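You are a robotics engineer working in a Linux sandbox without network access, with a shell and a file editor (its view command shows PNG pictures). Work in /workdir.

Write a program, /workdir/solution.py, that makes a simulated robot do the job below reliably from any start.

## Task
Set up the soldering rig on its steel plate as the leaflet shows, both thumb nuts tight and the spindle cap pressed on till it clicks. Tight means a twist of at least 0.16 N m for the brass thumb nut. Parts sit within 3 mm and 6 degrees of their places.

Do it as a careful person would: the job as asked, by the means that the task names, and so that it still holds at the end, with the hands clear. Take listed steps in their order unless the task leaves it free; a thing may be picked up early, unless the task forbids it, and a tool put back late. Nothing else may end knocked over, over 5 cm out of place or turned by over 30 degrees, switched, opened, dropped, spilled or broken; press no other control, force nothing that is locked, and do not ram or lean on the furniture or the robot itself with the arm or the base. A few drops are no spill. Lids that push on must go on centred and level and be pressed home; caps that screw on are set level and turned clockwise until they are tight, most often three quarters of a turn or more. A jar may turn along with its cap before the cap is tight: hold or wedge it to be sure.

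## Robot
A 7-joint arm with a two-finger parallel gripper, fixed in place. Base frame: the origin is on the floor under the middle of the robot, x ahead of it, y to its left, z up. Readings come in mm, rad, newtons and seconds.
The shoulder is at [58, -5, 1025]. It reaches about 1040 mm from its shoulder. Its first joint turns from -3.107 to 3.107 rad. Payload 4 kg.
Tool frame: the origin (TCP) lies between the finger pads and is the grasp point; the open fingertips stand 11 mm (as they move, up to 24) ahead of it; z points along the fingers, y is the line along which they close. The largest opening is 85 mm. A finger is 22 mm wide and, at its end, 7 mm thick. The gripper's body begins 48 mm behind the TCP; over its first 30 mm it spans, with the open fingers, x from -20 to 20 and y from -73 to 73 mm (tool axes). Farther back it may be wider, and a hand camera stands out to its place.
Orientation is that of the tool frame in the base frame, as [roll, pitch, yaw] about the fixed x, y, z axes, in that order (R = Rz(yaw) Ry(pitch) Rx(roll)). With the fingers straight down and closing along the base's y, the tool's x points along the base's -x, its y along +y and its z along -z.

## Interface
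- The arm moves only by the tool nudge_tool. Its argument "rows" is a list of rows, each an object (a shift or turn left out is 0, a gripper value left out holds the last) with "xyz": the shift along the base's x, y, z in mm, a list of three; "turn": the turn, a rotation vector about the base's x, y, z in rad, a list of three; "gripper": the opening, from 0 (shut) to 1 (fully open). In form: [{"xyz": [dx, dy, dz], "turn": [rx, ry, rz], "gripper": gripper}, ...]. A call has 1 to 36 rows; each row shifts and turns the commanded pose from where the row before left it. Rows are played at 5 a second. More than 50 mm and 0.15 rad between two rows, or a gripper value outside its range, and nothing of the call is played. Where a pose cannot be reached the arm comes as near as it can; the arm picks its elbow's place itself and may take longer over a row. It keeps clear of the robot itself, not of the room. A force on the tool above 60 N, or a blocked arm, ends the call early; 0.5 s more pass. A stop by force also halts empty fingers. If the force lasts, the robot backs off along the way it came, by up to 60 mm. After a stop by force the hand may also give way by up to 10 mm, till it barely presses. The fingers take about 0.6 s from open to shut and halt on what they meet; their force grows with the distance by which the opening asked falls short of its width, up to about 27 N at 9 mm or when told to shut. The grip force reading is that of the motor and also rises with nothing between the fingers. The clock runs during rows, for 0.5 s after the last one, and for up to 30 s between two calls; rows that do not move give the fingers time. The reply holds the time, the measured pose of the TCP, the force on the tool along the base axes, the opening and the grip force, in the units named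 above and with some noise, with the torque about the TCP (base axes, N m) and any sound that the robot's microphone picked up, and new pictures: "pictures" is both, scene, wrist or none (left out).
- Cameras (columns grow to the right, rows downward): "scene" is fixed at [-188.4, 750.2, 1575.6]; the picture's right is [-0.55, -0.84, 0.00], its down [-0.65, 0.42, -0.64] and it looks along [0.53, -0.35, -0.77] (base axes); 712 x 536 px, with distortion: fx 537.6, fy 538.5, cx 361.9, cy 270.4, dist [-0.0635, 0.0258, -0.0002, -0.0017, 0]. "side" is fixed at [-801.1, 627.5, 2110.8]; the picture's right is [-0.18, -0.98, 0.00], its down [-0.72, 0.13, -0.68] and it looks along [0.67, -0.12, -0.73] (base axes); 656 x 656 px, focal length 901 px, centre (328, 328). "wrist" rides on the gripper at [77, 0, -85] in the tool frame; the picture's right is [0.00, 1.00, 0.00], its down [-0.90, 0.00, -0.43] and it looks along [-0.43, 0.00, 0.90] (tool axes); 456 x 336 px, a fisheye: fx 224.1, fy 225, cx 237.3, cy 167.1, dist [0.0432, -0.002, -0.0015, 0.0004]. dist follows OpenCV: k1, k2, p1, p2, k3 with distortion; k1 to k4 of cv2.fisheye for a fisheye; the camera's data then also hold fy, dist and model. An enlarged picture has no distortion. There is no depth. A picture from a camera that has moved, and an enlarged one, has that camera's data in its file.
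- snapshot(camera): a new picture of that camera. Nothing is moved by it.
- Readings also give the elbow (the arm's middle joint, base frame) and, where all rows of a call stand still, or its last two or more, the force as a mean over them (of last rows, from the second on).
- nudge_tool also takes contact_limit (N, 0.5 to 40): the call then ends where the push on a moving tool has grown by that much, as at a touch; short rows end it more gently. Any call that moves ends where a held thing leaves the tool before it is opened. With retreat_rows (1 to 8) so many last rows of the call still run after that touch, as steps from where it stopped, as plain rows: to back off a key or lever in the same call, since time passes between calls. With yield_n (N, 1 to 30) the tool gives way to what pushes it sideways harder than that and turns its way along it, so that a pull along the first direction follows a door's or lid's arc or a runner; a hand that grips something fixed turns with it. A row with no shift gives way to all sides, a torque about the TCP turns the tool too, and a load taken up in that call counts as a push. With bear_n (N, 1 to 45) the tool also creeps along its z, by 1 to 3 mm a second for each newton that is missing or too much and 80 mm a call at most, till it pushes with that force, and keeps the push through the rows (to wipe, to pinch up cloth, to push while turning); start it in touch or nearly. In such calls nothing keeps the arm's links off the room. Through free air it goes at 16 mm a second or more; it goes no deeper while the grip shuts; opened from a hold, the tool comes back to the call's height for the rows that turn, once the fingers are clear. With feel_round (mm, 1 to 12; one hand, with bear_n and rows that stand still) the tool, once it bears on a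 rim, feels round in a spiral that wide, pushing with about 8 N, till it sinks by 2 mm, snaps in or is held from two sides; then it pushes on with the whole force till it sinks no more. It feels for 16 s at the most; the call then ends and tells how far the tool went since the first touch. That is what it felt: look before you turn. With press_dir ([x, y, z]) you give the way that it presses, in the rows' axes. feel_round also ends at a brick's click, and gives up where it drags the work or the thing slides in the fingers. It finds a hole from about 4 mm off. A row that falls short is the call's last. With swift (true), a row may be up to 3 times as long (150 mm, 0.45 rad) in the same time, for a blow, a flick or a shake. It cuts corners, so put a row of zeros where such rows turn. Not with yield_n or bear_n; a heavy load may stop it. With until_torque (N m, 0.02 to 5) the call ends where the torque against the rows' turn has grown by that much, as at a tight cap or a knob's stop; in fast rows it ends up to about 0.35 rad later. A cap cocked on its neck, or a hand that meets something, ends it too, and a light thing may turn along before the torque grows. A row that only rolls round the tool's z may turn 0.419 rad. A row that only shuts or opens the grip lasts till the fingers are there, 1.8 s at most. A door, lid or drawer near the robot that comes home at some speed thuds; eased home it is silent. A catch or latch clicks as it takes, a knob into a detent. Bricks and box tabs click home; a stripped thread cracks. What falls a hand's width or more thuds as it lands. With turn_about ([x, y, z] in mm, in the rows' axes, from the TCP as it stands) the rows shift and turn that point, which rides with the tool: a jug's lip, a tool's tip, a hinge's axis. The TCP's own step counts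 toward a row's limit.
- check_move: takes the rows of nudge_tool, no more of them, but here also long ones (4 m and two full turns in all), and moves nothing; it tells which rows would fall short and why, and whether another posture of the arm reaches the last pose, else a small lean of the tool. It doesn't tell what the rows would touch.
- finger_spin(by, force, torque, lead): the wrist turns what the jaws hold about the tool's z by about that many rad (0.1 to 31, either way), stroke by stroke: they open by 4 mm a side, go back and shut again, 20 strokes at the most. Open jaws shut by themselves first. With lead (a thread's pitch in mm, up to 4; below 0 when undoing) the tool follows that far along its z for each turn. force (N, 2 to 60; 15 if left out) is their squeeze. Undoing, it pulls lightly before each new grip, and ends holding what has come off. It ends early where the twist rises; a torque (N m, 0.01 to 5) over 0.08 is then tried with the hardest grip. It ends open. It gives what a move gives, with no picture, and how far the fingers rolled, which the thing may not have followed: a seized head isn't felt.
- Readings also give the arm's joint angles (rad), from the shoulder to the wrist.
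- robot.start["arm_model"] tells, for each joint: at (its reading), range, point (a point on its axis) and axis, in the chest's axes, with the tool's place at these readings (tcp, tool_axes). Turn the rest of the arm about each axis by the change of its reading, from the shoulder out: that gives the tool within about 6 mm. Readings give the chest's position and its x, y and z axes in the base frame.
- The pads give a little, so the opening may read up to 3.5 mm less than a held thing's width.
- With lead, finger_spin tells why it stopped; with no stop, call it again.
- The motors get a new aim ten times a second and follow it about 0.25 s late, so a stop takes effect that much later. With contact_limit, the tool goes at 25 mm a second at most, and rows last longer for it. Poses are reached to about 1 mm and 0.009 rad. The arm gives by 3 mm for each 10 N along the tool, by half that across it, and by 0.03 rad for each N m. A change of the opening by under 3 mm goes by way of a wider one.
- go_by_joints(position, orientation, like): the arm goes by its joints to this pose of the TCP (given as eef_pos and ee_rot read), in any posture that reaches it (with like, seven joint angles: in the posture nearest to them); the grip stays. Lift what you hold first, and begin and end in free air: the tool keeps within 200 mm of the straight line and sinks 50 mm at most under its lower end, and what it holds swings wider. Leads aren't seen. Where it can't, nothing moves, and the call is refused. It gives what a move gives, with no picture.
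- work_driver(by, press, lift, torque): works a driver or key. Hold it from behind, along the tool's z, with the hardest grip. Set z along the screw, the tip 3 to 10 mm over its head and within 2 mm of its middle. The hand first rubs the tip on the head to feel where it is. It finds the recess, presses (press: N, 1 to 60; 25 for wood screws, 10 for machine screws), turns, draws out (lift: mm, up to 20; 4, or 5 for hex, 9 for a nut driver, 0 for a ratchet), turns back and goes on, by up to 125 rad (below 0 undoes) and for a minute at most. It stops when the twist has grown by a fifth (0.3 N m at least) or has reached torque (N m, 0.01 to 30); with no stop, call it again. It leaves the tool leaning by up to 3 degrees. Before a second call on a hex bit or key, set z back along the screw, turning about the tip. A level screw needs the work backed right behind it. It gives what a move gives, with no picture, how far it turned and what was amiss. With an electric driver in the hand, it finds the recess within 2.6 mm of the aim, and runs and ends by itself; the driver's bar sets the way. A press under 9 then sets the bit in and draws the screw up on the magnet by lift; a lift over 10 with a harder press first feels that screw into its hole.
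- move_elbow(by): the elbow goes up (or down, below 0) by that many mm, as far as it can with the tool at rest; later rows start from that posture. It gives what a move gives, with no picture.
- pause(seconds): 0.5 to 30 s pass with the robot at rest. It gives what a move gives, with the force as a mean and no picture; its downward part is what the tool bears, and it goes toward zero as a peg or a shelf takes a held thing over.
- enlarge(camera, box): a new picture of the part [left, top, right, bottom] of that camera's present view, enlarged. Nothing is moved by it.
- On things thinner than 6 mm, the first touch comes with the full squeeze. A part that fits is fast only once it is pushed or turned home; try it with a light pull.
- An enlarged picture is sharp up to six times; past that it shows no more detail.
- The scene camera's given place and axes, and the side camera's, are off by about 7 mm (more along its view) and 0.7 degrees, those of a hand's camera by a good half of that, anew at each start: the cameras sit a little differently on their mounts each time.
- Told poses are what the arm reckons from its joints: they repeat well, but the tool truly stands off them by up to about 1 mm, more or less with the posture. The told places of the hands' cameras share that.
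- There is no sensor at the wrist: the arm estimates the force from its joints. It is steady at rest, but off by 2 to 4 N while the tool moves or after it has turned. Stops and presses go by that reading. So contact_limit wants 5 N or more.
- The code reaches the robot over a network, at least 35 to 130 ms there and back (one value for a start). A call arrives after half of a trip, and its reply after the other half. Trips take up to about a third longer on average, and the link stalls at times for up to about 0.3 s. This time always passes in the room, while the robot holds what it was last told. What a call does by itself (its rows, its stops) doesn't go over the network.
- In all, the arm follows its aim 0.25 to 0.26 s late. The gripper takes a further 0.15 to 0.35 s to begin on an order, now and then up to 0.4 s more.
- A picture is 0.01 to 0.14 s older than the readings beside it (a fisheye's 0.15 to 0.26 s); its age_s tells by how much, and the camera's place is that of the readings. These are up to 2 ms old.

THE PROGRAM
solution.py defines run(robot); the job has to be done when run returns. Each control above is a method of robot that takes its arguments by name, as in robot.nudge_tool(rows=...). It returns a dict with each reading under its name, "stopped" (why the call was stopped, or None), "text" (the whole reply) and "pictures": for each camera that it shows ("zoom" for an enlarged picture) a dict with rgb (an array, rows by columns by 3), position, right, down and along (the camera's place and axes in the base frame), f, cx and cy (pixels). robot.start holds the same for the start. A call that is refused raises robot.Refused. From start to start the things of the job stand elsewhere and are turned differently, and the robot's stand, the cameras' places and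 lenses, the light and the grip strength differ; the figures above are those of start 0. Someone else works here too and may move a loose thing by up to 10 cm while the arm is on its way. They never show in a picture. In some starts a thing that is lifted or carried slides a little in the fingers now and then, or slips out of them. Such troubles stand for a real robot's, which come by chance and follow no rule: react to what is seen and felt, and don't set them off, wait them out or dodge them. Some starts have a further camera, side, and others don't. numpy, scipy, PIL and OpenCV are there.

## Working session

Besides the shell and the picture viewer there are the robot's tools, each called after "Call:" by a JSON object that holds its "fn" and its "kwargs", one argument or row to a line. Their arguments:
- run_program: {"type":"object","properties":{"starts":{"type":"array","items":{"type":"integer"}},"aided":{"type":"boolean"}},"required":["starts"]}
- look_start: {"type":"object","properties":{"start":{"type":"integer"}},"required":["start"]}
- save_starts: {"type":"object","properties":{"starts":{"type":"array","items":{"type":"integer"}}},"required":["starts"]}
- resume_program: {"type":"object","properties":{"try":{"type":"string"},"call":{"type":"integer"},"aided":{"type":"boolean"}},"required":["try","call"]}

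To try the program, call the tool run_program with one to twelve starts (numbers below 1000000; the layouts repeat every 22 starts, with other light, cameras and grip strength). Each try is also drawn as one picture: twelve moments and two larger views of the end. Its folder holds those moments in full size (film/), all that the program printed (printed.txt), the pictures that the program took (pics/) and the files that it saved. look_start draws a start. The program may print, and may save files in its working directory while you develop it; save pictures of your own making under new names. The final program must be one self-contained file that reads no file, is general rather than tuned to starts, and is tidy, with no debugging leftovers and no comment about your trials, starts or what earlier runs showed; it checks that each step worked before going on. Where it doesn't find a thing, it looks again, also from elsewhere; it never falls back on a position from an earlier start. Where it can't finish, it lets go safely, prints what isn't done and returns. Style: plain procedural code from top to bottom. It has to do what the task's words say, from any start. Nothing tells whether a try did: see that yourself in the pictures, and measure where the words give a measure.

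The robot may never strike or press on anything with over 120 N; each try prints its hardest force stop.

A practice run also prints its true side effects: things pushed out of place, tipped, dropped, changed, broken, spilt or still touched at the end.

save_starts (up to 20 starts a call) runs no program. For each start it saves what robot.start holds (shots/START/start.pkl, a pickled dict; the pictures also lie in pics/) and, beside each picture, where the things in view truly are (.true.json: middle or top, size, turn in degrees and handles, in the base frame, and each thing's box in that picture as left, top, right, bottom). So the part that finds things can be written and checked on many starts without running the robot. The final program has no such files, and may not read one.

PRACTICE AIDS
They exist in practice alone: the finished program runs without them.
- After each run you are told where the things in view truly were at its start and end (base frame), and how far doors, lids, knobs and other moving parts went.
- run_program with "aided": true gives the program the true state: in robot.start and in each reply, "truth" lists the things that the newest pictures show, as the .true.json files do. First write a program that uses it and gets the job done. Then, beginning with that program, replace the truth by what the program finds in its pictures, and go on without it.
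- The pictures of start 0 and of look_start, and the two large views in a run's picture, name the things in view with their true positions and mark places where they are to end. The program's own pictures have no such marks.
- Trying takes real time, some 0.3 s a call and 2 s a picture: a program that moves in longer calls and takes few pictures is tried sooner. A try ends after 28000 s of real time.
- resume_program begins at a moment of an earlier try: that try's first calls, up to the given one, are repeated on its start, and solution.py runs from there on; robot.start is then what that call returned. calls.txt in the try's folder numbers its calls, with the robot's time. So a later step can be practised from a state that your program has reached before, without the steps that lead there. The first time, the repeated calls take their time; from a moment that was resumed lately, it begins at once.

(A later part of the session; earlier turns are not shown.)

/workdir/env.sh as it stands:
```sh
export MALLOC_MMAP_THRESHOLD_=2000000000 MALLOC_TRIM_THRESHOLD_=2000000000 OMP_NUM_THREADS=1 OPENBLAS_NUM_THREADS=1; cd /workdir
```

```bash
. /workdir/env.sh; cat src/70_handle.py src/80_job.py; cat build.sh res.sh events.sh ed.py d2.py
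```

```text
# ---------------------------------------------------------------- picking up and putting down

def look_at(robot, thing, margin):
    corners = corners_of(thing)
    return look(robot, (corners + margin * ring(1, 1, 1, 0)[::4, None]).reshape(-1, 3))


def top_of(thing):
    return corners_of(thing)[:, 2].max()


def close_to(A, B, shift, turn):
    return norm((A - B)[:3, 3]) < shift and norm(turn_between(A, B)) < turn


def lift(robot, rise):
    return play(robot, straight(now["hand"], moved(now["hand"], (0, 0, rise)), 12), rest=2)


def beside(hover):
    """A pose above and beside this one, for a second view."""
    poses = np.array([moved(hover, 70 * way + [0, 0, 50]) for way in ring(1, 1, 1, 0)[::3]])
    sideways = np.abs((poses - hover)[:, :3, 3] @ hover[:3, 1]) / 70
    return poses[(trouble(poses, now["width"], 0, clearance_near(hover[:3, 3])) - sideways).argmin()]


def inspect(robot, thing, plan):
    """Look closely at a thing from two sides, ending above it. Tells whether it lies as the plan took it to."""
    before = thing["pose"]
    hover = moved(plan["hand"], (0, 0, top_of(thing) - lowest(plan["hand"], plan["width"]) + 20))
    set_opening(robot, plan["width"] + 2 * plan["gap"])
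    views = []
    for goal in (beside(hover), hover):
        arrived = travel(robot, goal)
        views.append(look_at(robot, thing, 14))
    refine(views, [thing], play_of(thing, 3), (4, 3) + FINE)
    say("  two views", six(thing["pose"] @ inv(before))[3:], (thing["pose"] - before)[:3, 3], "z", thing["pose"][2, 3] - TABLE, agreement(views[:1], thing)) #D
    refine(views[1:], [thing], play_of(thing, 1) * np.array([1, 1, 0.1, 0.2, 0.2, 1]), FINE[2:])
    score = score_of(views[1:], thing)
    say("  near view", (thing["pose"] - before)[:3, 3], score, np.array(thing["why"]), true_error(thing)); show(views[1], [thing], "pick_" + thing["name"]) #D
    if score < (0.3 if thing["name"] in SMALL or thing["disturbed"] else PLAUSIBLE):
        forget(thing)
        views[1] = look_at(robot, thing, 45)
        thing["score"] = 1.2 * score_of(views, thing)
        find_missing(views, before[:3, 3], 50, 0.08, [thing["name"]], hints=[thing] * int(score > 0.1))
        if things[-1] is not thing:
            now["refuted"] += [thing] * (things[-1]["name"] != thing["name"] or not overlap(things[-1], thing))
            return False
    return arrived and close_to(before, thing["pose"], 5, 0.06)


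def grip(robot, thing, plan, hand):
    """Go down to a thing, grip it and lift it. Tells whether the fingers found it."""
    rise = now["hand"][2, 3] - hand[2, 3]
    play(robot, straight(now["hand"], moved(hand, (0, 0, rise - 15))), rest=1)
    play(robot, straight(now["hand"], hand, 3), contact_limit=8)
    say("  down", six(inv(hand) @ now["hand"]), now["force"]) #D
    if now["hand"][2, 3] < hand[2, 3] + 2.5:
        play(robot, [dict(gripper=0)], rest=2)
        say("  gripped", now["width"], plan["width"], six(inv(hand) @ now["hand"]), now["force"]) #D
        if -4.5 < now["width"] - plan["width"] < 2.5:
            shift = (inv(now["hand"]) @ hand @ plan["held"] - plan["held"])[:3, 3] * [1, 0, 1]
            thing.update(held=moved(plan["held"], shift), gripped=moved(plan["held"], shift), width=now["width"])
        else:
            set_opening(robot, plan["width"] + 2 * plan["gap"])
    lift(robot, rise)
    return "held" in thing


def still_held(robot, thing):
    """Check that a thing is still in the hand, and find how it lies there."""
    play(robot, [], rest=2)
    if now["width"] < thing["width"] - 4:
        say("  LOST", now["width"]) #D
        forget(thing)
        return False
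    view = look_at(robot, thing, 10)
    say("  as gripped", now["width"] - thing["width"], true_error(thing)) #D
    trials = []
    for spread, blurs in (((0.5, 0.1, 0.25, 0.005, 0.02, 0.005), FINE[2:]), ((5, 0.1, 5, 0.005, 0.3, 0.005), (6, 4, 3) + FINE)):
        thing["pose"] = now["hand"] @ thing["gripped"]
        refine([view], [thing], spread, blurs, now["hand"])
        trials.append((support(view, SHAPES[thing["name"]], camera(view) @ thing["pose"], covers(view, [thing]))[0],
                       inv(now["hand"]) @ thing["pose"]))
        say("  in hand", (trials[-1][1] - thing["gripped"])[:3, 3], np.degrees(turn_between(thing["gripped"], trials[-1][1]))[1], trials[-1][0], agreement([view], thing), true_error(thing)) #D
    thing["held"] = trials[int(trials[1][0] > trials[0][0] + 0.2)][1]
    hand_is_at(now["hand"])
    show(view, [thing], "hand_" + thing["name"]) #D
    return True


def carry(robot, thing, goal):
    """Take a held thing to a pose. Tells whether it is still in the hand."""
    for _ in range(3):
        travel(robot, goal @ inv(thing["held"]))
        if not still_held(robot, thing):
            return False
        if close_to(thing["pose"], goal, 3, 0.05):
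            break
    return True


def find_rig(robot, spot):
    """Find the plate and what stands on it anew, from where the hand is. Tells whether it is there."""
    view = look(robot, spot + ring(100, 100, 100, 0))
    before = things[0]["pose"]
    level = flat(*before[:2, 3], TABLE, yaw_of(before)) @ inv(before)
    for thing in rig():
        thing["pose"] = level @ thing["pose"]
    refine([view], rig(), (2, 2, 0.5, 0.001, 0.001, 0.003), FINE)
    say("  rig", (things[0]["pose"] - before)[:3, 3], np.degrees(turn_between(before, things[0]["pose"])), rig_support([view]), true_error(things[0])); show(view, rig() + [t for t in things if "held" in t], "rig") #D
    return rig_support([view]) > 0.25


def lower(robot, thing, goal, depth):
    """Bring a held thing from above to a pose, by feel for the last part. Tells whether it got there."""
    hand = goal @ inv(thing["held"])
    for rise in (depth + 6, depth + 2.5):
        play(robot, straight(now["hand"], moved(hand, (0, 0, rise))), rest=1)
    say("  aim", (now["hand"] - hand)[:3, 3], now["force"]) #D
    play(robot, straight(now["hand"], moved(hand, (0, 0, -1.5)), 2.5), contact_limit=9)
    say("  lowered", (now["hand"] - hand)[:3, 3], now["force"]) #D
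    for reach in (2, 2, 3.5):
        if now["hand"][2, 3] > hand[2, 3] + 1.5 and now["width"] > thing["width"] - 4:
            play(robot, [], rest=10, bear_n=10, feel_round=reach, press_dir=[0, 0, -1])
            say("  FELT", (now["hand"] - hand)[:3, 3], now["force"]) #D
    return now["hand"][2, 3] < hand[2, 3] + 1.5


def let_go(robot, thing):
    set_opening(robot, thing["width"] + 7)
    del thing["held"]
    lift(robot, top_of(thing) - lowest(now["hand"], now["width"]) + 25)


def set_aside(robot, thing, goal=None):
    """Put a held thing down on a free spot of the table."""
    if goal is None:
        goals = spare_places(thing)
        goal = way_to_put(goals, thing["held"], thing["width"], clearance_near(goals[0, :3, 3], thing))[1]
    if carry(robot, thing, moved(goal, (0, 0, 20))):
        hand = goal @ inv(thing["held"])
        play(robot, straight(now["hand"], moved(hand, (0, 0, 8))), rest=1)
        play(robot, straight(now["hand"], moved(hand, (0, 0, -1)), 1.5), contact_limit=6)
        let_go(robot, thing)
        thing["pose"] = moved(goal, (0, 0, TABLE - apply(goal, SHAPES[thing["name"]]["corners"])[:, 2].min()))
        thing["set aside"] = True


# ---------------------------------------------------------------- the job

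# The leaflet's steps: the part, what it goes on, its seat there, and from how high above that it is guided.
STEPS = [("spacer", "plate", flat(*STUDS[0], 10), 41), ("spacer", "plate", flat(*STUDS[1], 10), 41),
         ("carrier", "plate", flat(-38, -48, 28), 23),
         ("board", "carrier", flat(0, 0, 5.8), 4),
         ("clamp", "plate", flat(*STUDS[0], 33.8), 17), ("clamp", "plate", flat(*STUDS[1], 33.8, np.pi), 17),
         ("nut", "plate", flat(*STUDS[0], 42.6), 4), ("nut", "plate", flat(*STUDS[1], 42.6), 4),
         ("cradle", "plate", flat(38, 72, 10), 8), ("dish", "plate", flat(-84, 22, 10), 4),
         ("jar", "plate", flat(62, 22, 10), 7), ("tin", "plate", flat(-8, 22, 10), 7),
         ("sponge", "plate", flat(-84, 22, 11.9), 11),
         ("spindle", "plate", flat(86, -44, 14.1), 11),
         ("spool", "spindle", flat(0, 0, 13.4), 41),
         ("cap", "spindle", flat(0, 0, 46.1), 5),
         ("iron", "plate", flat(2.8, 72, 35.9, np.pi), 12)]


def spin_tight(robot):
    """Run a held nut down its stud with an upright hand until it is tight. Tells whether it is."""
    start = now["hand"][2, 3]
    for _ in range(5):
        reply = note(robot.finger_spin(by=20, lead=1, torque=0.24, force=15))
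        say("  spun", reply["fingers rolled"], now["hand"][2, 3] - start) #D
        if reply["stopped"] and now["hand"][2, 3] < start - 1.5:
            return True
    return False


def stroke_tight(robot, thing):
    """Run a held nut down its stud with a leaning hand, in strokes about the stud. Tells whether it is tight."""
    axis, hand = flat(*thing["pose"][:2, 3], 0), now["hand"]
    angles = 0.08 * np.arange(14, -15, -1)
    hands = np.array([axis @ flat(0, 0, 0, angle) @ inv(axis) @ hand for angle in angles])
    blocked = np.r_[True, trouble(hands, thing["width"], 4, clearance_near(hand[:3, 3], thing)) > 4, True]
    hands = hands[15 - np.argmax(blocked[14::-1]) - 1:14 + np.argmax(blocked[16:]) + 1]
    say("  strokes", len(hands), np.degrees(stance_of(hand)[3:])) #D
    turned = 0.0
    while turned < 46:
        first = np.argmin([norm(turn_between(now["hand"], T)) for T in hands])
        sunk = np.minimum(turned + 0.08 * np.arange(len(hands) - first), 32) / (2 * np.pi)
        way = [moved(T, (0, 0, -depth)) for T, depth in zip(hands[first:], sunk)]
        play(robot, rows_along(way), rest=4)
        turned += 0.08 * (len(way) - 1)
        gripping = now["torque"][2]
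        f = now["force"] #D
        set_opening(robot, thing["width"] + 8)
        robot.snapshot(camera="wrist"); say("  stroke", turned, gripping, now["torque"][2], f, now["force"], six(inv(way[-1]) @ now["hand"]), [(t["yaw"], t["centre"], t["tilt"]) for t in DEBUG.get("truth", []) if "nut" in t["name"] and norm(t["centre"] - hand[:3, 3]) < 50]) #D
        play(robot, rows_along([now["hand"], *(moved(T, (0, 0, -sunk[-1])) for T in hands[-2::-1])]), rest=1)
        play(robot, straight(now["hand"], moved(hands[0], (0, 0, -sunk[-1]))), rest=1)
        play(robot, [dict(gripper=0)], rest=1)
    return True


def tighten(robot, thing):
    return spin_tight(robot) if now["hand"][2, 2] < -np.cos(0.05) else stroke_tight(robot, thing)


def press_home(robot):
    """Press the held cap down until it clicks. Tells whether it did."""
    for limit in (15, 22, 30):
        if "snap" not in now["heard"]:
            play(robot, straight(now["hand"], moved(now["hand"], (0, 0, -7 - 0.5 * limit)), 1), contact_limit=limit)
            say("  pressed", now["hand"][2, 3], now["force"], now["heard"]) #D
    return "snap" in now["heard"]


def sits_right(robot, thing):
    """Look at a thing that was just put on its seat. Tells whether it is there."""
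    find_rig(robot, thing["pose"][:3, 3])
    before, view = thing["pose"], look_at(robot, thing, 10)
    refine([view], [thing], (1, 1, 0.3, 0.01, 0.01, 0.03 * (SYMMETRY[thing["name"]] > 0)), FINE)
    say("  placed", (thing["pose"] - before)[:3, 3], np.degrees(turn_between(before, thing["pose"])), agreement([view], thing), np.array(thing["why"]), true_error(thing)); show(view, [thing], "placed_" + thing["name"]) #D
    seen = agreement([view], thing) > 0.07 and close_to(before, thing["pose"], 2.5, 0.08)
    thing["pose"] = moved(before, (thing["pose"] - before)[:3, 3] * [1, 1, 0], turn_between(before, thing["pose"]) * [0, 0, 1])
    return seen


def mount(robot, thing, base, seat, depth):
    """Take a held thing to its seat on a base, fix it there and let go. Tells whether that worked."""
    name = thing["name"]
    for _ in range(3):
        goals = alike(name, moved(base["pose"] @ seat, (0, 0, DROPS.get(name, 0))))
        cost, goal = way_to_put(goals, thing["held"], thing["width"], clearance_near(goals[0, :3, 3], thing))
        if cost > 60:
            break
        relative = inv(base["pose"]) @ goal
        if not carry(robot, thing, moved(goal, (0, 0, depth + 12))):
            return False
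        if not find_rig(robot, goal[:3, 3]):
            look_round(robot)
            continue
        goal = base["pose"] @ relative
        save_state(f"hover{DEBUG['calls']}") if name in ("nut", "cap") else None #D
        now["heard"] = ""
        if lower(robot, thing, goal, depth):
            fixed = tighten(robot, thing) if name == "nut" else press_home(robot) if name == "cap" else True
            let_go(robot, thing)
            thing.update(pose=moved(goal, (0, 0, -DROPS.get(name, 0))), seat=seat)
            if sits_right(robot, thing):
                say("  fixed", fixed) #D
                return True
            forget(thing)
            look_round(robot, [dict(name=name, pose=thing["pose"])])
            return False
        lift(robot, depth + 12)
    set_aside(robot, thing)
    return False


def do_step(robot, name, base_name, seat, depth):
    """Carry out one step of the leaflet, trying anew where something goes wrong. Tells whether it is done."""
    base = next(thing for thing in rig() if thing["name"] == base_name)
    if base_name == "carrier":
        base["pose"] = min(alike("carrier", base["pose"]), key=lambda T: norm(turn_between(T, things[0]["pose"])))
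    for _ in range(10):
        choice = [thing for thing in loose() if thing["name"] == name]
        if not choice:
            look_round(robot)
            continue
        thing = min(choice, key=lambda thing: lean_of(thing["pose"]))
        for other in choice:
            if any(close_to(other["pose"], T, 2.5, 0.08) for T in alike(name, base["pose"] @ seat)):
                other["seat"] = seat
                return True
        before, plan = thing["pose"], plan_move(thing, base["pose"] @ seat)
        if plan["cost"] > 40:
            say(name, "NO PLAN", plan["cost"], thing["pose"][:3, 3]) #D
            forget(thing)
            now["refuted"].append(thing)
            continue
        say(name, "cost", plan["cost"], plan["direct"], "gap", plan["gap"], "pick", np.degrees(stance_of(plan["hand"])[3:]), "place", np.degrees(stance_of(plan["goal"] @ inv(plan["held"]))[3:])) #D
        if not (inspect(robot, thing, plan) and grip(robot, thing, plan, thing["pose"] @ inv(before) @ plan["hand"])
                and still_held(robot, thing)):
            continue
        if not plan["direct"]:
            set_aside(robot, thing, plan["goal"])
        elif mount(robot, thing, base, seat, depth):
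            return True
    return False


def run(robot):
    robot = Counting(robot) #D
    first = 0 #D
    try: #D
        if "RESUME" in globals(): #D
            DEBUG["calls"], n_, t_ = pickle.load(open("/workdir/runs/%s/state_%s.pkl" % RESUME, "rb")); now.update(n_); things[:] = t_ #D
            now["room"] = now["room"].astype(float); first = RESUME[1] + 1 if RESUME[1] != "survey" else 0; note(robot.start); now.setdefault("stands", []) #D
        else: #D
            note(robot.start)
            get_bearings(robot)
            save_state("survey") #D
        for k, step in enumerate(STEPS):
            if k < first: continue #D
            if not do_step(robot, *step):
                print("Not done:", step[0])
                break
            save_state(k) #D
        else:
            print("ALL DONE", time.process_time()) #D
    except Exception: #D
        import traceback; print(traceback.format_exc()) #D
    print(" " * 2500) #D
#!/bin/bash
# usage: build.sh [extra files]
cd /workdir; cat src/[0-9]*.py "$@" > solution.py; python -m py_compile solution.py && wc -l solution.py
#!/bin/bash
# res.sh TRY STEP : build a solution that resumes after that step
cd /workdir; if [ "$2" = survey ]; then echo "RESUME = ('$1', 'survey')" > /tmp/x_res.py; else echo "RESUME = ('$1', $2)" > /tmp/x_res.py; fi; ./build.sh /tmp/x_res.py; grep "STATE $2\$" runs/$1/printed.txt
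#!/bin/bash
# events.sh RUN... : the unusual lines of tries
for r in "$@"; do echo "== $r"; awk '
/STATE survey/ {on=1}
!on {next}
/ cost / && !/route/ {part=$2; if ($4+0>3 || $5=="False") print; next}
/FELT|LOST|NO PLAN|gone|found|look round|route cost|Not done|ALL DONE|Traceback|Error|fixed False|SLID|strokes|left the tool/ && !/   > / {print part": "$0; next}
/   \+ / && !/force on the tool changed|went since the first|heard: snap/ {print part": "$0}
' runs/$r/printed.txt | cut -c1-${W:-150}; done
def sub(path, old, new):
    path = "/workdir/src/" + path
    s = open(path).read()
    assert s.count(old) == 1, (path, old[:70], s.count(old))
    open(path, "w").write(s.replace(old, new))
def between(path, start, end, new):
    path = "/workdir/src/" + path
    s = open(path).read()
    a = s.index(start); b = s.index(end, a) if end else len(s)
    open(path, "w").write(s[:a] + new + s[b:])
import pickle, glob, json, time, sys, os
from lib import mont
from truth import truth
for _f in sorted(glob.glob('/workdir/src/[0-9]*.py')): exec(compile(open(_f).read(),_f,'exec'))
np.set_printoptions(precision=2, suppress=True, linewidth=200)
R=np.radians
def load(path):
    L=pickle.load(open(path,'rb'))
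    for v in L: v['slopes']=slopes(v['rgb'],1.0)
    return L
def survey_log(i): return load(glob.glob(f'/workdir/runs/0[01][089]_start{i}/log.pkl')[0] if i!=8 and i!=0 else f'/workdir/runs/{"009" if i==8 else "008"}_start{i}/log.pkl')
NAMES={'steel base plate':'plate','green carrier plate':'carrier','blue repair board':'board','black spacer':'spacer','red toe clamp':'clamp','reel spindle':'spindle','blue solder spool':'spool','square steel dish':'dish','yellow tip sponge':'sponge','brass wool tin':'tin','shut flux jar':'jar','grey iron cradle':'cradle','cordless iron':'iron','brass thumb nut':'nut'}
def true_pose(t):
    n=NAMES[t['name']]; T=flat(t['centre'][0],t['centre'][1],t['foot_top_z'][0],R(t['yaw']))
    if n=='clamp': T=T@flat(0,0,0,np.pi)@flat(-7,0,0)
    if n=='iron': T=T@flat(0,0,0,np.pi)
    return n,T
def true_poses(i): return [true_pose(t)+(t['tilt'],) for t in truth(i%22)]
def draw(view,items,scale=1,covers=(),img=None,gain=1):
    im=np.clip(view['rgb'][...,::-1]*float(gain),0,255).astype('u1').copy() if img is None else img
    if scale!=1 and img is None: im=cv2.resize(im,None,fx=scale,fy=scale,interpolation=cv2.INTER_CUBIC)
    for shape,T in items:
        p,px,n,w=edge_points(view,shape,T,300,covers)
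        for q,ww in zip(px,w): cv2.circle(im,tuple(int(v) for v in np.round(((q+.5)*scale-.5)*16)),10,(255,0,255) if ww>.5 else (255,255,0),-1,cv2.LINE_AA,4)
    return im
def six(x): return pose(x[:3],x[3:6])
def calib_truth(i,L):
    F=[v for v in L if v['tag']=='fing']; S=[v for v in L if v['tag']=='survey']
    P=[T for n,T,_ in true_poses(i) if n=='plate'][0]
    tf=[(v,SHAPES['pad'],(lambda x,v=v,s=s: inv(CAMERA_MOUNT@six(x))@pad_pose(v['width']+x[6],s)),()) for v in F for s in (1,-1)]
    tp=[(v,SHAPES['plate'],(lambda x,v=v: inv(v['told']@six(x))@moved(P,x[7:10],(0,0,x[10]))),()) for v in S+F]
    x=fit(tf+tp,np.array([5,5,5,.007,.007,.007,.15,3,3,.7,.02]),(6,4,3,2,1.5,1,.7,.5,.3,.2))
    return x
SYM=dict(plate=1,spacer=0,carrier=2,board=1,clamp=1,nut=0,cradle=2,dish=4,jar=0,tin=0,sponge=4,spindle=0,spool=0,cap=0,iron=1)
```

```bash
. /workdir/env.sh; ./events.sh 022_start23 022_start24; sed -n 1,200p runs/022_start23/printed.txt | cut -c1-200 | sed -n 18,110p
```

```text
== 022_start23
carrier: [100]   FELT [ 0.74 -0.67  0.16] [0.2 0.5 2.2]
board: [125] board NO PLAN 162.0 [ 63.32 520.76 740.  ]
board: [150] look round 0.52
board: [150] found board [ 63.59 520.36 739.67] 0.0 0.55 0.28 TRUE d=[-1.6 -0.4  1.1] tilt=0/0
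board: [150] board NO PLAN 162.0 [ 63.59 520.36 739.67]
board: [175] look round 0.51
board: [175] found board [ 63.97 520.49 740.03] 0.0 0.6 0.15 TRUE d=[-2.  -0.5  0.8] tilt=0/0
board: [175] board NO PLAN 162.0 [ 63.97 520.49 740.03]
board: [200] look round 0.52
board: [225] look round 0.53
board: [250] look round 0.52
board: [250] found board [ 63.76 520.37 740.1 ] 0.0 0.62 0.07 TRUE d=[-1.8 -0.4  0.7] tilt=0/0
board: [250] board NO PLAN 162.0 [ 63.76 520.37 740.1 ]
board: Not done: board
== 022_start24
carrier: [100]   FELT [-0.39 -0.29  8.87] [0.1 1.8 2.2]
carrier: [101]   FELT [-0.09  0.01  8.87] [-2.1 -2.8  7.7]
carrier: [102]   FELT [ 14.41 -10.39  13.57] [16.  -7.9 12.1]
carrier: [103]    + nudge_tool ['stopped in row 3: the held thing left the tool; the commanded pose is now the measured one']
carrier: [107]   LOST 0.0
carrier: [132] look round 0.27
carrier: [157] look round 0.29
carrier: [182] look round 0.27
carrier: [207] look round 0.32
carrier: [232] look round 0.27
carrier: [257] look round 0.29
carrier: [282] look round 0.27
carrier: [307] look round 0.31
carrier: [332] look round 0.27
carrier: Not done: carrier
[24] found tin [404.   170.59 739.9 ] 0.0 0.19 0.16 TRUE d=[-1.   0.4  0.1] tilt=0/0
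[24] STATE survey
[24] spacer cost 0.0 True gap 6 pick [-86.76  -0.     0.  ] place [-101.27    0.     -0.  ]
[31]   two views [0. 0. 0.] [-0.07  0.44 -0.31] z -0.31 0.55
[31]   near view [-0.23  0.46 -0.31] 0.56 [0.86 0.56] TRUE d=[-0.4 -0.2  0.3] tilt=0/0
[33]   down [-0.04 -0.25  0.42  0.03  0.11  0.02] [ 0.1  0.4 -1.6]
[34]   gripped 15.7 16 [ 0.06 -0.35  0.32 -0.38 -0.23  0.03] [ 0.8  0.4 -0.7]
[37]   as gripped 0.0 TRUE d=[-1.1 -0.5  0.9] tilt=0/0
[37]   in hand [-0.08  0.14  0.06] 0.31 0.78 0.31 TRUE d=[-1.2 -0.6  0.9] tilt=0/0
[37]   in hand [-0.26  0.13  0.35] 0.52 0.78 0.32 TRUE d=[-1.4 -0.6  1.2] tilt=0/0
[42]   as gripped 0.0 TRUE d=[-1.7 -0.4  1. ] tilt=1/0
[42]   in hand [-0.07  0.12  0.04] 0.43 0.79 0.34 TRUE d=[-1.7 -0.4  1. ] tilt=1/0
[42]   in hand [-0.21  0.11  0.26] 0.6 0.79 0.34 TRUE d=[-1.8 -0.3  1.2] tilt=1/0
[43]   rig [0.27 0.03 0.08] [0.   0.   0.03] 0.6 TRUE d=[-2.1 -0.1 -0.6] tilt=0/0
[45]   aim [ 0.06 -0.84 43.63] [ 0.7 -0.8 -1.4]
[46]   lowered [-0.24 -0.44  0.73] [ 0.  -0.2  5.3]
[49]   rig [-0.22 -0.23  0.  ] [ 0.   -0.    0.08] 0.59 TRUE d=[-1.9  0.2 -0.6] tilt=0/0
[50]   placed [-0.    0.05  0.04] [ 0.22 -0.02 -0.  ] 0.27 [0.66 0.39] TRUE d=[-0.9 -0.6  0.8] tilt=0/0
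[50]   fixed True
[50] STATE 0
[50] spacer cost 0.0 True gap 6 pick [-68.47  -0.     0.  ] place [-86.14   0.     0.01]
[58]   two views [ 0. -0. -0.] [-0.47 -0.05  0.42] z 0.21 0.57
[58]   near view [-0.47 -0.06  0.42] 0.54 [0.86 0.52] TRUE d=[-0.7 -0.3 -0.2] tilt=0/0
[60]   down [ 0.07 -0.37  0.27  0.09 -0.4  -0.21] [0.8 2.6 1. ]
[61]   gripped 15.9 16 [ 0.17 -0.37  0.27  0.09 -0.29 -0.21] [1.  2.9 0.9]
[64]   as gripped 0.0 TRUE d=[-1.  -0.1 -0. ] tilt=0/0
[64]   in hand [0.12 0.02 0.36] 0.25 0.78 0.33 TRUE d=[-0.9 -0.1  0.3] tilt=0/0
[64]   in hand [-0.53  0.    1.44] 0.96 0.8 0.33 TRUE d=[-1.7 -0.1  1.4] tilt=0/1
[69]   as gripped 0.0 TRUE d=[-1.4 -0.2  0.1] tilt=0/0
[69]   in hand [0.12 0.02 0.35] 0.36 0.8 0.35 TRUE d=[-1.4 -0.2  0.1] tilt=0/0
[69]   in hand [-0.56  0.01  1.46] 1.06 0.81 0.37 TRUE d=[-2.   0.4  1.2] tilt=0/1
[70]   rig [-0.73  0.33  0.26] [-0.01 -0.   -0.08] 0.63 TRUE d=[-1.2 -0.2 -0.8] tilt=0/0
[72]   aim [ 0.78  0.54 42.92] [ 2.5 -1.4  4. ]
[73]   lowered [ 0.48 -0.36  0.52] [0.1 1.4 2.8]
[76]   rig [ 0.15 -0.29 -0.27] [-0.    0.01  0.04] 0.65 TRUE d=[-1.3  0.1 -0.5] tilt=0/0
[77]   placed [ 0.26 -0.08  0.01] [ 0.07  0.12 -0.  ] 0.27 [0.71 0.29] TRUE d=[-1.6 -0.3  0.8] tilt=0/0
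[77]   fixed True
[77] STATE 1
[77] carrier cost 0.04 True gap 6 pick [-270.84    0.     -0.  ] place [-93.8   0.   -0. ]
[84]   two views [ 0.   -0.    0.07] [-0.56 -0.08  0.41] z 13.55 0.26
[84]   near view [-0.53 -0.    0.41] 0.34 [0.65 0.64] TRUE d=[-1.7 -0.4 -0.1] tilt=0/0
[86]   down [-0.48 -0.6  -0.64 -0.09 -0.23  0.12] [0.2 0.4 0.7]
[87]   gripped 55.9 56 [-0.4  -0.67 -0.64 -0.09 -0.23  0.12] [0.2 0.3 0.7]
[90]   as gripped 0.0 TRUE d=[-1.7  0.5  0.5] tilt=1/0
[90]   in hand [-0.08  0.01 -0.13] 0.09 0.64 0.27 TRUE d=[-1.6  0.4  0.4] tilt=1/0
[90]   in hand [-0.06  0.02 -0.33] 0.23 0.64 0.27 TRUE d=[-1.6  0.4  0.2] tilt=1/0
[95]   as gripped 0.0 TRUE d=[-0.4 -0.5 -0.1] tilt=0/1
[95]   in hand [ 0.05 -0.03 -0.07] -0.02 0.57 0.22 TRUE d=[-0.3 -0.6 -0. ] tilt=0/1
[95]   in hand [ 0.09 -0.   -0.32] 0.15 0.56 0.21 TRUE d=[-0.3 -0.6 -0.3] tilt=0/1
[96]   rig [ 0.04  0.52 -0.03] [ 0.   -0.   -0.04] 0.56 TRUE d=[-1.4 -0.4 -0.5] tilt=0/0
[98]   aim [-0.06 -0.67 24.76] [-0.4  3.  -1.1]
[99]    + nudge_tool ["stopped in row 11: the force on the tool changed by as much as was asked; the commanded pose now lies on the row's line, as far along as the tool got"]
[99]    > nudge_tool stopped in row 11: the force on the tool changed by as much as was ask
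[99]   lowered [-0.06  0.73  6.76] [ 0.1 -1.5  0.4]
[100]    + nudge_tool ['the tool went since the first touch: [0.9, -1.3, -6.0]', 'stopped in row 10: it sank and bears again, or is held from two sides; the commanded pose is now the measured one']
[100]    > nudge_tool stopped in row 10: it sank and bears again, or is held from two sides;
[100]   FELT [ 0.74 -0.67  0.16] [0.2 0.5 2.2]
[103]   rig [ 0.05 -0.27  0.41] [-0.01  0.   -0.03] 0.54 TRUE d=[-1.4 -0.1 -0.9] tilt=0/0
[104]   placed [ 0.28 -0.22  0.05] [-0.18 -0.22 -0.04] 0.17 [0.46 0.7 ] TRUE d=[-1.2 -0.7 -0.1] tilt=0/0
[104]   fixed True
[104] STATE 2
[104] board cost 0.0 True gap 6 pick [-122.19   -0.      0.  ] place [-93.88  -0.    -0.01]
[111]   two views [-0.   -0.    0.08] [-0.2   0.03 -0.34] z 16.0 0.4
[111]   near view [-0.28 -0.01 -0.3 ] 0.3 [0.82 0.21] TRUE d=[-1.3  0.   0.8] tilt=0/0
[113]   down [ 0.77  0.8   0.09  0.02 -0.29  0.12] [ 1.6  0.3 -1.3]
[114]   gripped 48.9 49 [ 0.95  0.56 -0.11  0.02 -0.29  0.12] [ 1.3  0.1 -1.5]
[117]   as gripped 0.0 TRUE d=[-1.4 -0.1  0.4] tilt=1/0
[117]   in hand [-0.24  0.06 -0.5 ] -0.05 0.78 0.25 TRUE d=[-1.6  0.1 -0.1] tilt=1/0
[117]   in hand [-0.07  0.05 -0.84] 0.13 0.78 0.25 TRUE d=[-1.5 -0.1 -0.4] tilt=1/0
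[121]   as gripped 0.0 TRUE d=[-0.9  0.1 -0.4] tilt=1/0
[121]   in hand [-0.19  0.05 -0.46] 0.0 0.8 0.22 TRUE d=[-0.9  0.1 -0.3] tilt=1/0
[121]   in hand [-0.03  0.04 -0.77] 0.19 0.8 0.22 TRUE d=[-0.7  0.1 -0.6] tilt=1/0
[125] board NO PLAN 162.0 [ 63.32 520.76 740.  ]
[150] look round 0.52
[150] found board [ 63.59 520.36 739.67] 0.0 0.55 0.28 TRUE d=[-1.6 -0.4  1.1] tilt=0/0
[150] board NO PLAN 162.0 [ 63.59 520.36 739.67]
[175] look round 0.51
[175] found board [ 63.97 520.49 740.03] 0.0 0.6 0.15 TRUE d=[-2.  -0.5  0.8] tilt=0/0
[175] board NO PLAN 162.0 [ 63.97 520.49 740.03]
[200] look round 0.52
[225] look round 0.53
[250] look round 0.52
[250] found board [ 63.76 520.37 740.1 ] 0.0 0.62 0.07 TRUE d=[-1.8 -0.4  0.7] tilt=0/0
[250] board NO PLAN 162.0 [ 63.76 520.37 740.1 ]
Not done: board
                                                                                                                                                                                                        
```

```bash
. /workdir/env.sh; grep -n "" runs/022_start24/printed.txt | sed -n 20,85p | cut -c1-190; echo; ./events.sh 022_start26; ls runs/022_start24 | head -50
```

```text
20:[24] spacer cost 1.02 True gap 6 pick [-106.17   20.      0.  ] place [-187.71   20.     -0.  ]
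21:[31]   two views [ 0. -0. -0.] [ 0.09 -0.04  0.11] z -0.19 0.48
22:[31]   near view [ 0.1  -0.05  0.11] 0.43 [0.84 0.39] TRUE d=[-0.7 -0.   0.2] tilt=0/0
23:[33]   down [ 0.01  0.14 -0.51  0.25 -0.12  0.18] [1.4 0.5 0.4]
24:[34]   gripped 16.0 16 [ 0.05  0.05 -0.49  0.25 -0.12  0.18] [1.2 0.6 0.5]
25:[37]   as gripped 0.0 TRUE d=[-1.1 -0.  -0.2] tilt=0/0
26:[37]   in hand [-0.42  0.01 -0.01] 0.21 0.83 0.39 TRUE d=[-1.3  0.4 -0.1] tilt=0/0
27:[37]   in hand [-0.66  0.01  0.31] 0.3 0.84 0.4 TRUE d=[-1.3  0.5  0.3] tilt=0/0
28:[42]   as gripped 0.0 TRUE d=[-0.7 -0.2  0.3] tilt=0/0
29:[42]   in hand [-0.39  0.02 -0.07] 0.26 0.8 0.32 TRUE d=[-0.7 -0.2  0.2] tilt=0/0
30:[42]   in hand [-0.41  0.02 -0.06] 0.24 0.81 0.32 TRUE d=[-0.7 -0.2  0.2] tilt=0/0
31:[43]   rig [ 0.15 -0.43 -0.39] [ 0.   -0.   -0.05] 0.54 TRUE d=[-0.7  0.4 -0.4] tilt=0/0
32:[45]   aim [-0.36  1.1  42.47] [2.5 1.4 0.2]
33:[46]   lowered [-0.46 -0.1   0.77] [0.2 3.9 2.9]
34:[49]   rig [-0.1  -0.13 -0.14] [-0.   -0.    0.03] 0.59 TRUE d=[-0.6  0.5 -0.3] tilt=0/0
35:[50]   placed [-0.01 -0.2   0.05] [ 0.08 -0.31 -0.  ] 0.24 [0.64 0.34] TRUE d=[-1.5  0.1  1. ] tilt=0/0
36:[50]   fixed True
37:[50] STATE 0
38:[50] spacer cost 0.0 True gap 6 pick [-55.07  -0.     0.  ] place [-165.37    0.      0.  ]
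39:[58]   two views [-0.  0. -0.] [ 0.39 -0.15 -0.55] z -0.35 0.57
40:[58]   near view [ 0.48 -0.13 -0.54] 0.54 [0.88 0.48] TRUE d=[-1.3  0.5  0.4] tilt=0/0
41:[60]   down [ 0.21 -0.53 -0.09 -0.02  0.11 -0.21] [-0.1 -0.9  1.6]
42:[61]   gripped 15.2 16 [ 0.21 -0.43 -0.19 -0.02  0.11 -0.21] [ 0.6 -1.4  1.3]
43:[64]   as gripped 0.0 TRUE d=[-1.3  0.   0.4] tilt=0/0
44:[64]   in hand [-0.11  0.06 -0.09] 0.31 0.8 0.32 TRUE d=[-1.5 -0.   0.3] tilt=0/0
45:[64]   in hand [ 0.06  0.06 -0.31] 0.26 0.8 0.31 TRUE d=[-1.3 -0.   0.1] tilt=0/0
46:[69]   as gripped 0.0 TRUE d=[-0.9  0.5  0.4] tilt=0/0
47:[69]   in hand [-0.09  0.04 -0.07] 0.26 0.8 0.34 TRUE d=[-0.9  0.5  0.5] tilt=0/0
48:[69]   in hand [ 0.01  0.05 -0.21] 0.22 0.8 0.34 TRUE d=[-1.   0.4  0.3] tilt=0/0
49:[70]   rig [0.31 0.57 0.42] [-0.   -0.   -0.03] 0.64 TRUE d=[-0.9 -0.1 -0.7] tilt=0/0
50:[72]   aim [ 0.3  -0.01 43.5 ] [3.8 3.9 0.5]
51:[73]   lowered [ 0.2  -0.01  0.4 ] [-1.3 -0.1  3.1]
52:[76]   rig [ 0.13  0.2  -0.06] [-0.    0.   -0.01] 0.72 TRUE d=[-1.1 -0.3 -0.6] tilt=0/0
53:[77]   placed [ 0.09 -0.14  0.  ] [ 0.11 -0.16 -0.  ] 0.29 [0.77 0.25] TRUE d=[-0.6  0.4  0.7] tilt=0/0
54:[77]   fixed True
55:[77] STATE 1
56:[77] carrier cost 0.48 True gap 6 pick [-272.92   10.     -0.  ] place [-166.62   10.      0.  ]
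57:[84]   two views [-0.   -0.    0.02] [ 0.29 -0.59 -0.26] z 13.82 0.28
58:[84]   near view [ 0.38 -0.51 -0.27] 0.37 [0.65 0.77] TRUE d=[-1.   0.6 -0.3] tilt=0/0
59:[86]   down [-0.3  -0.7  -0.72  0.1   0.03 -0.04] [0.4 0.4 1.1]
60:[87]   gripped 56.0 56 [-0.28 -0.56 -0.82  0.03  0.03 -0.04] [0.3 0.4 0.9]
61:[90]   as gripped 0.0 TRUE d=[-1.8  1.2 -0. ] tilt=0/0
62:[90]   in hand [-0.32  0.04 -0.07] 0.06 0.68 0.32 TRUE d=[-1.5  1.  -0. ] tilt=0/0
63:[90]   in hand [-0.35  0.04 -0.14] 0.14 0.68 0.33 TRUE d=[-1.5  0.9 -0.1] tilt=0/0
64:[95]   as gripped 0.0 TRUE d=[-1.3  0.5 -4.1] tilt=1/0
65:[95]   in hand [-0.29 -0.04  0.21] 1.86 0.47 0.15 TRUE d=[-1.2  0.5 -3.9] tilt=1/2
66:[95]   in hand [-0.38  0.    3.65] -1.3 0.61 0.26 TRUE d=[-1.7 -0.1 -0.5] tilt=1/2
67:[96]   rig [ 0.1  -0.32 -0.21] [ 0.01 -0.   -0.02] 0.6 TRUE d=[-1.2  0.  -0.4] tilt=0/0
68:[98]   aim [-0.19  0.51 25.07] [ 0.7 -0.9 -0.1]
69:[99]    + nudge_tool ["stopped in row 9: the force on the tool changed by as much as was asked; the commanded pose now lies on the row's line, as far along as the tool got"]
70:[99]    > nudge_tool stopped in row 9: the force on the tool changed by as much as was aske
71:[99]   lowered [ 0.61  0.41 14.97] [0.6 0.2 0.2]
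72:[100]    + nudge_tool ['the tool went since the first touch: [-1.1, -0.9, -5.8]', 'stopped in row 10: it sank and bears again, or is held from two sides; the commanded pose is now the mea
73:[100]    > nudge_tool stopped in row 10: it sank and bears again, or is held from two sides;
74:[100]   FELT [-0.39 -0.29  8.87] [0.1 1.8 2.2]
75:[101]    + nudge_tool ['the tool went since the first touch: [0.2, 0.3, 0.0]']
76:[101]   FELT [-0.09  0.01  8.87] [-2.1 -2.8  7.7]
77:[102]    + nudge_tool ['the tool went since the first touch: [14.6, -10.4, 4.5]']
78:[102]   FELT [ 14.41 -10.39  13.57] [16.  -7.9 12.1]
79:[103]    + nudge_tool ['stopped in row 3: the held thing left the tool; the commanded pose is now the measured one']
80:[103]    > nudge_tool stopped in row 3: the held thing left the tool; the commanded pose is 
81:[107]   LOST 0.0
82:[132] look round 0.27
83:[157] look round 0.29
84:[182] look round 0.27
85:[207] look round 0.32

== 022_start26
spacer: [63]    + nudge_tool ['stopped in row 2: the held thing left the tool; the commanded pose is now the measured one']
spacer: [63]   LOST 0.0
spacer: [88] look round 0.62
spacer: [88] found spacer [425.54 619.5  740.33] 0.0 0.47 0.47 TRUE d=[ 1.5 -1.5 -0.3] tilt=0/0
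carrier: [137]   FELT [-0.23  0.05  1.01] [-0.3  1.2  0.3]
board: [164]   FELT [1.6  0.62 1.4 ] [-3.8  1.9  7.2]
[220] nut cost 5.52 False gap 6 pick [-182.3   10.    -0. ] place [-290.34   10.      0.  ]
[300] cradle cost 3.52 True gap 6 pick [-90.93  -0.    -0.  ] place [-186.26   -0.     -0.02]
cradle: [313]   route cost 256
tin: [401]   FELT [-0.33  0.76  2.28] [-0.9 -0.9  8.2]
tin: [402]   FELT [-0.53  0.96  2.28] [-2.1 -5.6  9.7]
tin: [403]   FELT [-0.53 -0.94  2.58] [3.3 8.8 6.3]
tin: [414]   FELT [-0.36  0.67  2.35] [-0.9 -4.   9.9]
tin: [415]   FELT [-0.96 -0.23  2.95] [-0.2  0.3 -0.2]
tin: [416]   FELT [-1.16 -0.53  2.95] [ 6.5 -0.9  6.9]
tin: [427]   FELT [-0.57  1.02  2.27] [-0.3 -4.5  9.5]
tin: [428]   FELT [-0.57  0.82  2.27] [-0.6 -0.7  8.2]
tin: [429]   FELT [-0.07 -0.68  2.47] [1.7 8.9 6.6]
[467] sponge cost 3.93 True gap 6 pick [-15.61 -45.    -0.  ] place [-18.28 -44.97   0.05]
sponge: [490]   FELT [-0.09  1.55  2.88] [ 0.8 -4.9 10.2]
sponge: [491]   FELT [-1.29  1.05  2.68] [ 1.7 -1.1  9.1]
sponge: [492]   FELT [-0.09 -1.85  2.78] [ 4.   3.6 10.4]
sponge: [503]   FELT [-0.61  2.37  2.77] [-1.2 -6.8  8.5]
sponge: [504]   FELT [-1.01  1.07  2.87] [ 3.9 -5.9  7.5]
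sponge: [505]   FELT [-0.71 -0.33  2.67] [ 0.8 -0.5  1.6]
sponge: [515]   FELT [-0.03  1.04  2.33] [ 2.3 -5.7  8.5]
sponge: [516]   FELT [-0.33  0.84  2.63] [3.4 1.6 6.3]
sponge: [517]   FELT [ 0.77 -0.56  2.43] [5.6 3.4 6.1]
iron: ALL DONE 555.149650362
calls.txt
d0031_pick_spacer.jpg
d0037_hand_spacer.jpg
d0042_hand_spacer.jpg
d0043_rig.jpg
d0049_rig.jpg
d0050_placed_spacer.jpg
d0058_pick_spacer.jpg
d0064_hand_spacer.jpg
d0069_hand_spacer.jpg
d0070_rig.jpg
d0076_rig.jpg
d0077_placed_spacer.jpg
d0084_pick_carrier.jpg
d0090_hand_carrier.jpg
d0095_hand_carrier.jpg
d0096_rig.jpg
film
film.png
pics
printed.txt
solution.py
state_0.pkl
state_1.pkl
state_survey.pkl
```

```bash
. /workdir/env.sh; cat > slides.py <<'E'
import re,glob,sys
import numpy as np
for f in sorted(glob.glob('runs/0[2-9]*/printed.txt')):
    L=open(f).read().split('\n'); part='';prev=None
    for i,l in enumerate(L):
        m=re.match(r'\[(\d+)\] (\w+) cost',l)
        if m: part=m.group(2); prev=None
        m=re.search(r'as gripped (\S+) TRUE d=\[(.*?)\] tilt=(\S+)',l)
        if m:
            d=np.array(m.group(2).split(),float)
            if norm:=np.linalg.norm(d)<30:
                if abs(d[2])>1.5 or (prev is not None and np.linalg.norm(d-prev)>2.6) or int(m.group(3).split('/')[0])>2:
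                    print(f.split('/')[1],part,l[:90]); print('      ',L[i+1][:110]); print('      ',L[i+2][:110])
                prev=d
E
python slides.py | head -120
```

```text
021_start27 carrier [95]   as gripped 0.0 TRUE d=[ 2.1 -1.4  1.1] tilt=0/0
       [95]   in hand [ 0.08 -0.03  0.09] -0.05 0.55 0.21 TRUE d=[ 2.3 -1.6  1.1] tilt=0/0
       [95]   in hand [ 0.07 -0.04  0.29] -0.19 0.54 0.2 TRUE d=[ 2.3 -1.6  1.3] tilt=0/0
021_start27 board [126]   as gripped 0.0 TRUE d=[0.5 0.8 1.3] tilt=0/0
       [126]   in hand [-0.27 -0.    0.  ] -0.1 0.77 0.33 TRUE d=[0.5 0.8 1.3] tilt=0/0
       [126]   in hand [-0.28 -0.    0.03] -0.12 0.77 0.33 TRUE d=[0.5 0.8 1.3] tilt=0/0
022_start24 carrier [95]   as gripped 0.0 TRUE d=[-1.3  0.5 -4.1] tilt=1/0
       [95]   in hand [-0.29 -0.04  0.21] 1.86 0.47 0.15 TRUE d=[-1.2  0.5 -3.9] tilt=1/2
       [95]   in hand [-0.38  0.    3.65] -1.3 0.61 0.26 TRUE d=[-1.7 -0.1 -0.5] tilt=1/2
022_start25 sponge [397]   as gripped 0.0 TRUE d=[-1.1  0.7  1.8] tilt=5/0
       [397]   in hand [-0.72  0.08 -0.31] -3.75 0.54 0.23 TRUE d=[-1.3  0.6  1.5] tilt=5/4
       [397]   in hand [-0.82  0.04 -0.76] -5.4 0.57 0.26 TRUE d=[-1.1  0.7  1.1] tilt=5/5
022_start25 sponge [402]   as gripped 0.0 TRUE d=[-0.8  1.9  2. ] tilt=3/0
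       [402]   in hand [-0.67  0.14 -0.43] -3.38 0.63 0.3 TRUE d=[-0.9  1.8  1.8] tilt=3/0
       [402]   in hand [-3.28 -0.01  0.85] -25.46 0.64 0.3 TRUE d=[-0.3  1.6  3.9] tilt=3/22
022_start26 tin [396]   as gripped -0.5 TRUE d=[ 0.7 -0.5 -3.1] tilt=0/0
       [396]   in hand [0.73 0.01 1.32] -0.02 0.75 0.29 TRUE d=[ 0.9 -0.5 -1.9] tilt=0/0
       [396]   in hand [ 2.34 -0.02  0.93] 15.83 0.45 0.1 TRUE d=[-1.5  0.3 -1.8] tilt=0/16
022_start26 tin [409]   as gripped -0.5 TRUE d=[ 1.1 -0.7 -1.9] tilt=0/0
       [409]   in hand [0.66 0.   1.3 ] -0.24 0.74 0.28 TRUE d=[ 1.1 -0.7 -1.9] tilt=0/0
       [409]   in hand [6.43 0.01 1.32] 25.0 0.41 0.08 TRUE d=[ 0.5 -0.5 -1. ] tilt=0/25
022_start26 tin [422]   as gripped -0.5 TRUE d=[ 0.9 -0.8 -2. ] tilt=1/0
       [422]   in hand [0.69 0.   1.26] -0.03 0.75 0.27 TRUE d=[ 0.9 -0.8 -2.1] tilt=1/1
       [422]   in hand [4.13 0.07 2.03] 21.43 0.41 0.08 TRUE d=[-1.  -0.1 -0.6] tilt=1/22
022_start26 tin [436]   as gripped -0.5 TRUE d=[ 0.9 -0.8 -2. ] tilt=0/0
       [436]   in hand [0.61 0.01 1.24] -0.24 0.71 0.25 TRUE d=[ 1.  -0.8 -2. ] tilt=0/0
       [436]   in hand [-9.62  0.15 11.24] 23.06 0.42 0.08 TRUE d=[  5.  -15.5  10. ] tilt=0/23
022_start26 sponge [523]   as gripped 0.0 TRUE d=[-0.5 -0.5 -2.9] tilt=1/0
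       [523]   in hand [ 1.39 -0.01  0.73] -2.06 0.78 0.39 TRUE d=[-0.  -0.2 -0.2] tilt=1/0
       [523]   in hand [1.17 0.05 1.09] -2.19 0.79 0.4 TRUE d=[-0.4 -0.4 -0.1] tilt=1/1
022_start26 spindle [570]   as gripped 0.0 TRUE d=[ 1.1 -0.5 -1.8] tilt=0/0
       [570]   in hand [-0.19  0.04  0.06] -0.05 0.72 0.23 TRUE d=[ 0.9 -0.2 -1.8] tilt=0/1
       [570]   in hand [-1.21  0.07  2.16] 0.65 0.73 0.24 TRUE d=[-0.4 -0.4  0.3] tilt=0/1
022_start26 spindle [575]   as gripped 0.0 TRUE d=[ 1.  -0.8 -1.9] tilt=1/0
       [575]   in hand [-0.21  0.04  0.08] -0.23 0.71 0.24 TRUE d=[ 1.1 -0.8 -1.8] tilt=1/0
       [575]   in hand [-1.1   0.08  1.93] 0.46 0.71 0.24 TRUE d=[ 0.1 -0.1  0. ] tilt=1/1
022_start28 nut [300]   as gripped 0.0 TRUE d=[-0.7  0.7  0.1] tilt=90/90
       [300]   in hand [0.17 0.12 0.26] 0.85 0.7 0.2 TRUE d=[-0.5  0.7  0.3] tilt=90/90
       [300]   in hand [-0.14  0.11  0.78] 1.25 0.7 0.2 TRUE d=[-0.2  0.3  0.5] tilt=90/89
022_start33 nut [235]   as gripped 0.0 TRUE d=[0.6 0.4 0.1] tilt=47/48
       [235]   in hand [-0.11  0.04  0.12] 0.44 0.77 0.28 TRUE d=[0.4 0.5 0.1] tilt=47/48
       [235]   in hand [-0.27  0.05  0.38] 0.62 0.77 0.28 TRUE d=[0.2 0.7 0.2] tilt=47/48
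```

```bash
. /workdir/env.sh; grep -n "" runs/022_start26/printed.txt | awk -F'[][]' '$2>=378 && $2<=465' | grep -v "   [+>] " | cut -c1-150 | head -70
```

```text
256:[378]   placed [ 0.8  -0.04  0.06] [ 0.26 -0.    0.  ] 0.43 [0.76 0.58] TRUE d=[-0.1 -0.8 -0.1] tilt=0/0
257:[378]   fixed True
258:[378] STATE 10
259:[378] tin cost 0.35 True gap 6 pick [-178.43    5.     -0.  ] place [-81.28   4.96  -0.  ]
260:[385]   two views [0. 0. 0.] [ 0.25 -0.73  1.29] z 1.84 0.32
261:[385]   near view [ 0.15 -0.9   1.29] 0.33 [0.75 0.35] TRUE d=[ 1.1 -0.1 -1.8] tilt=0/0
262:[387]   down [-0.46 -0.72  0.6   0.01 -0.07  0.11] [0.3 0.6 0.2]
263:[388]   gripped 45.6 46.2 [ 0.08 -0.24  0.44  0.01  0.04  0.28] [ 0.1 -0.4 -0.1]
264:[391]   as gripped 0.0 TRUE d=[ 0.9 -0.7 -1.4] tilt=0/0
265:[391]   in hand [0.6  0.03 0.05] -0.12 0.73 0.25 TRUE d=[ 0.4 -1.  -1.4] tilt=0/0
266:[391]   in hand [-11.58   0.    11.53] 20.67 0.41 0.06 TRUE d=[13.9  8.4 12.1] tilt=0/21
267:[396]   as gripped -0.5 TRUE d=[ 0.7 -0.5 -3.1] tilt=0/0
268:[396]   in hand [0.73 0.01 1.32] -0.02 0.75 0.29 TRUE d=[ 0.9 -0.5 -1.9] tilt=0/0
269:[396]   in hand [ 2.34 -0.02  0.93] 15.83 0.45 0.1 TRUE d=[-1.5  0.3 -1.8] tilt=0/16
270:[397]   rig [ 0.69 -0.62 -0.34] [0.05 0.02 0.13] 0.68 TRUE d=[ 0.4 -0.2 -1.2] tilt=0/0
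271:[399]   aim [ 0.27 -0.34  9.28] [-4.2  0.5 -3.6]
272:[400]   lowered [0.17 0.16 2.38] [-2.2 -1.4  6.1]
274:[401]   FELT [-0.33  0.76  2.28] [-0.9 -0.9  8.2]
276:[402]   FELT [-0.53  0.96  2.28] [-2.1 -5.6  9.7]
278:[403]   FELT [-0.53 -0.94  2.58] [3.3 8.8 6.3]
279:[409]   as gripped -0.5 TRUE d=[ 1.1 -0.7 -1.9] tilt=0/0
280:[409]   in hand [0.66 0.   1.3 ] -0.24 0.74 0.28 TRUE d=[ 1.1 -0.7 -1.9] tilt=0/0
281:[409]   in hand [6.43 0.01 1.32] 25.0 0.41 0.08 TRUE d=[ 0.5 -0.5 -1. ] tilt=0/25
282:[410]   rig [-0.33  0.32 -0.2 ] [ 0.01 -0.01  0.04] 0.69 TRUE d=[ 0.8 -0.5 -1. ] tilt=0/0
283:[412]   aim [ 0.74 -0.13  9.25] [ 0.5  0.8 -0.4]
284:[413]   lowered [-0.06  0.17  2.35] [-1.1 -2.   7.4]
286:[414]   FELT [-0.36  0.67  2.35] [-0.9 -4.   9.9]
289:[415]   FELT [-0.96 -0.23  2.95] [-0.2  0.3 -0.2]
291:[416]   FELT [-1.16 -0.53  2.95] [ 6.5 -0.9  6.9]
292:[422]   as gripped -0.5 TRUE d=[ 0.9 -0.8 -2. ] tilt=1/0
293:[422]   in hand [0.69 0.   1.26] -0.03 0.75 0.27 TRUE d=[ 0.9 -0.8 -2.1] tilt=1/1
294:[422]   in hand [4.13 0.07 2.03] 21.43 0.41 0.08 TRUE d=[-1.  -0.1 -0.6] tilt=1/22
295:[423]   rig [ 0.04 -0.39  0.2 ] [-0. -0. -0.] 0.68 TRUE d=[ 0.7 -0.1 -1.2] tilt=0/0
296:[425]   aim [0.23 0.32 9.47] [-0.3 -1.7 -0.9]
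297:[426]   lowered [0.03 0.52 2.47] [-0.9  0.2  7.3]
299:[427]   FELT [-0.57  1.02  2.27] [-0.3 -4.5  9.5]
301:[428]   FELT [-0.57  0.82  2.27] [-0.6 -0.7  8.2]
303:[429]   FELT [-0.07 -0.68  2.47] [1.7 8.9 6.6]
304:[436]   as gripped -0.5 TRUE d=[ 0.9 -0.8 -2. ] tilt=0/0
305:[436]   in hand [0.61 0.01 1.24] -0.24 0.71 0.25 TRUE d=[ 1.  -0.8 -2. ] tilt=0/0
306:[436]   in hand [-9.62  0.15 11.24] 23.06 0.42 0.08 TRUE d=[  5.  -15.5  10. ] tilt=0/23
307:[440] tin cost 0.0 True gap 6 pick [-294.97    0.      0.  ] place [-61.16  -0.02   0.04]
308:[447]   two views [0. 0. 0.] [-0.47  1.09  1.57] z 1.57 0.35
309:[447]   near view [-0.41  1.02  1.58] 0.31 [0.7 0.4] TRUE d=[ 1.1 -0.9 -1.6] tilt=0/0
310:[449]   down [ 0.3  -0.34  1.2  -0.09  0.   -0.4 ] [-1.2  1.9  1.3]
311:[450]   gripped 45.1 46.2 [ 0.35 -0.53  0.1  -0.21  0.   -0.4 ] [-1.   1.6  3.5]
312:[453]   as gripped 0.0 TRUE d=[ 0.6 -1.2 -1.4] tilt=0/0
313:[453]   in hand [ 0.05  0.   -0.08] -0.29 0.76 0.29 TRUE d=[ 0.6 -1.  -1.5] tilt=0/0
314:[453]   in hand [ 1.55 -0.04 -0.66] 21.74 0.41 0.08 TRUE d=[ 1.6 -5.  -1. ] tilt=0/22
315:[459]   as gripped 0.0 TRUE d=[ 1.1 -0.7 -0.8] tilt=0/0
316:[459]   in hand [ 0.09  0.02 -0.16] -0.28 0.77 0.28 TRUE d=[ 1.2 -0.7 -0.9] tilt=0/0
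317:[459]   in hand [11.73  0.02 -3.08] 34.39 0.34 0.05 TRUE d=[ 4.3 -0.8 -1.2] tilt=0/35
318:[460]   rig [0.22 0.41 0.35] [-0.03  0.06  0.02] 0.69 TRUE d=[ 0.5 -0.6 -1.6] tilt=0/0
319:[462]   aim [-0.33 -0.    9.89] [-5.7  0.9 -2.1]
320:[463]   lowered [0.37 0.5  1.29] [-0.8 -0.2  5.9]
```

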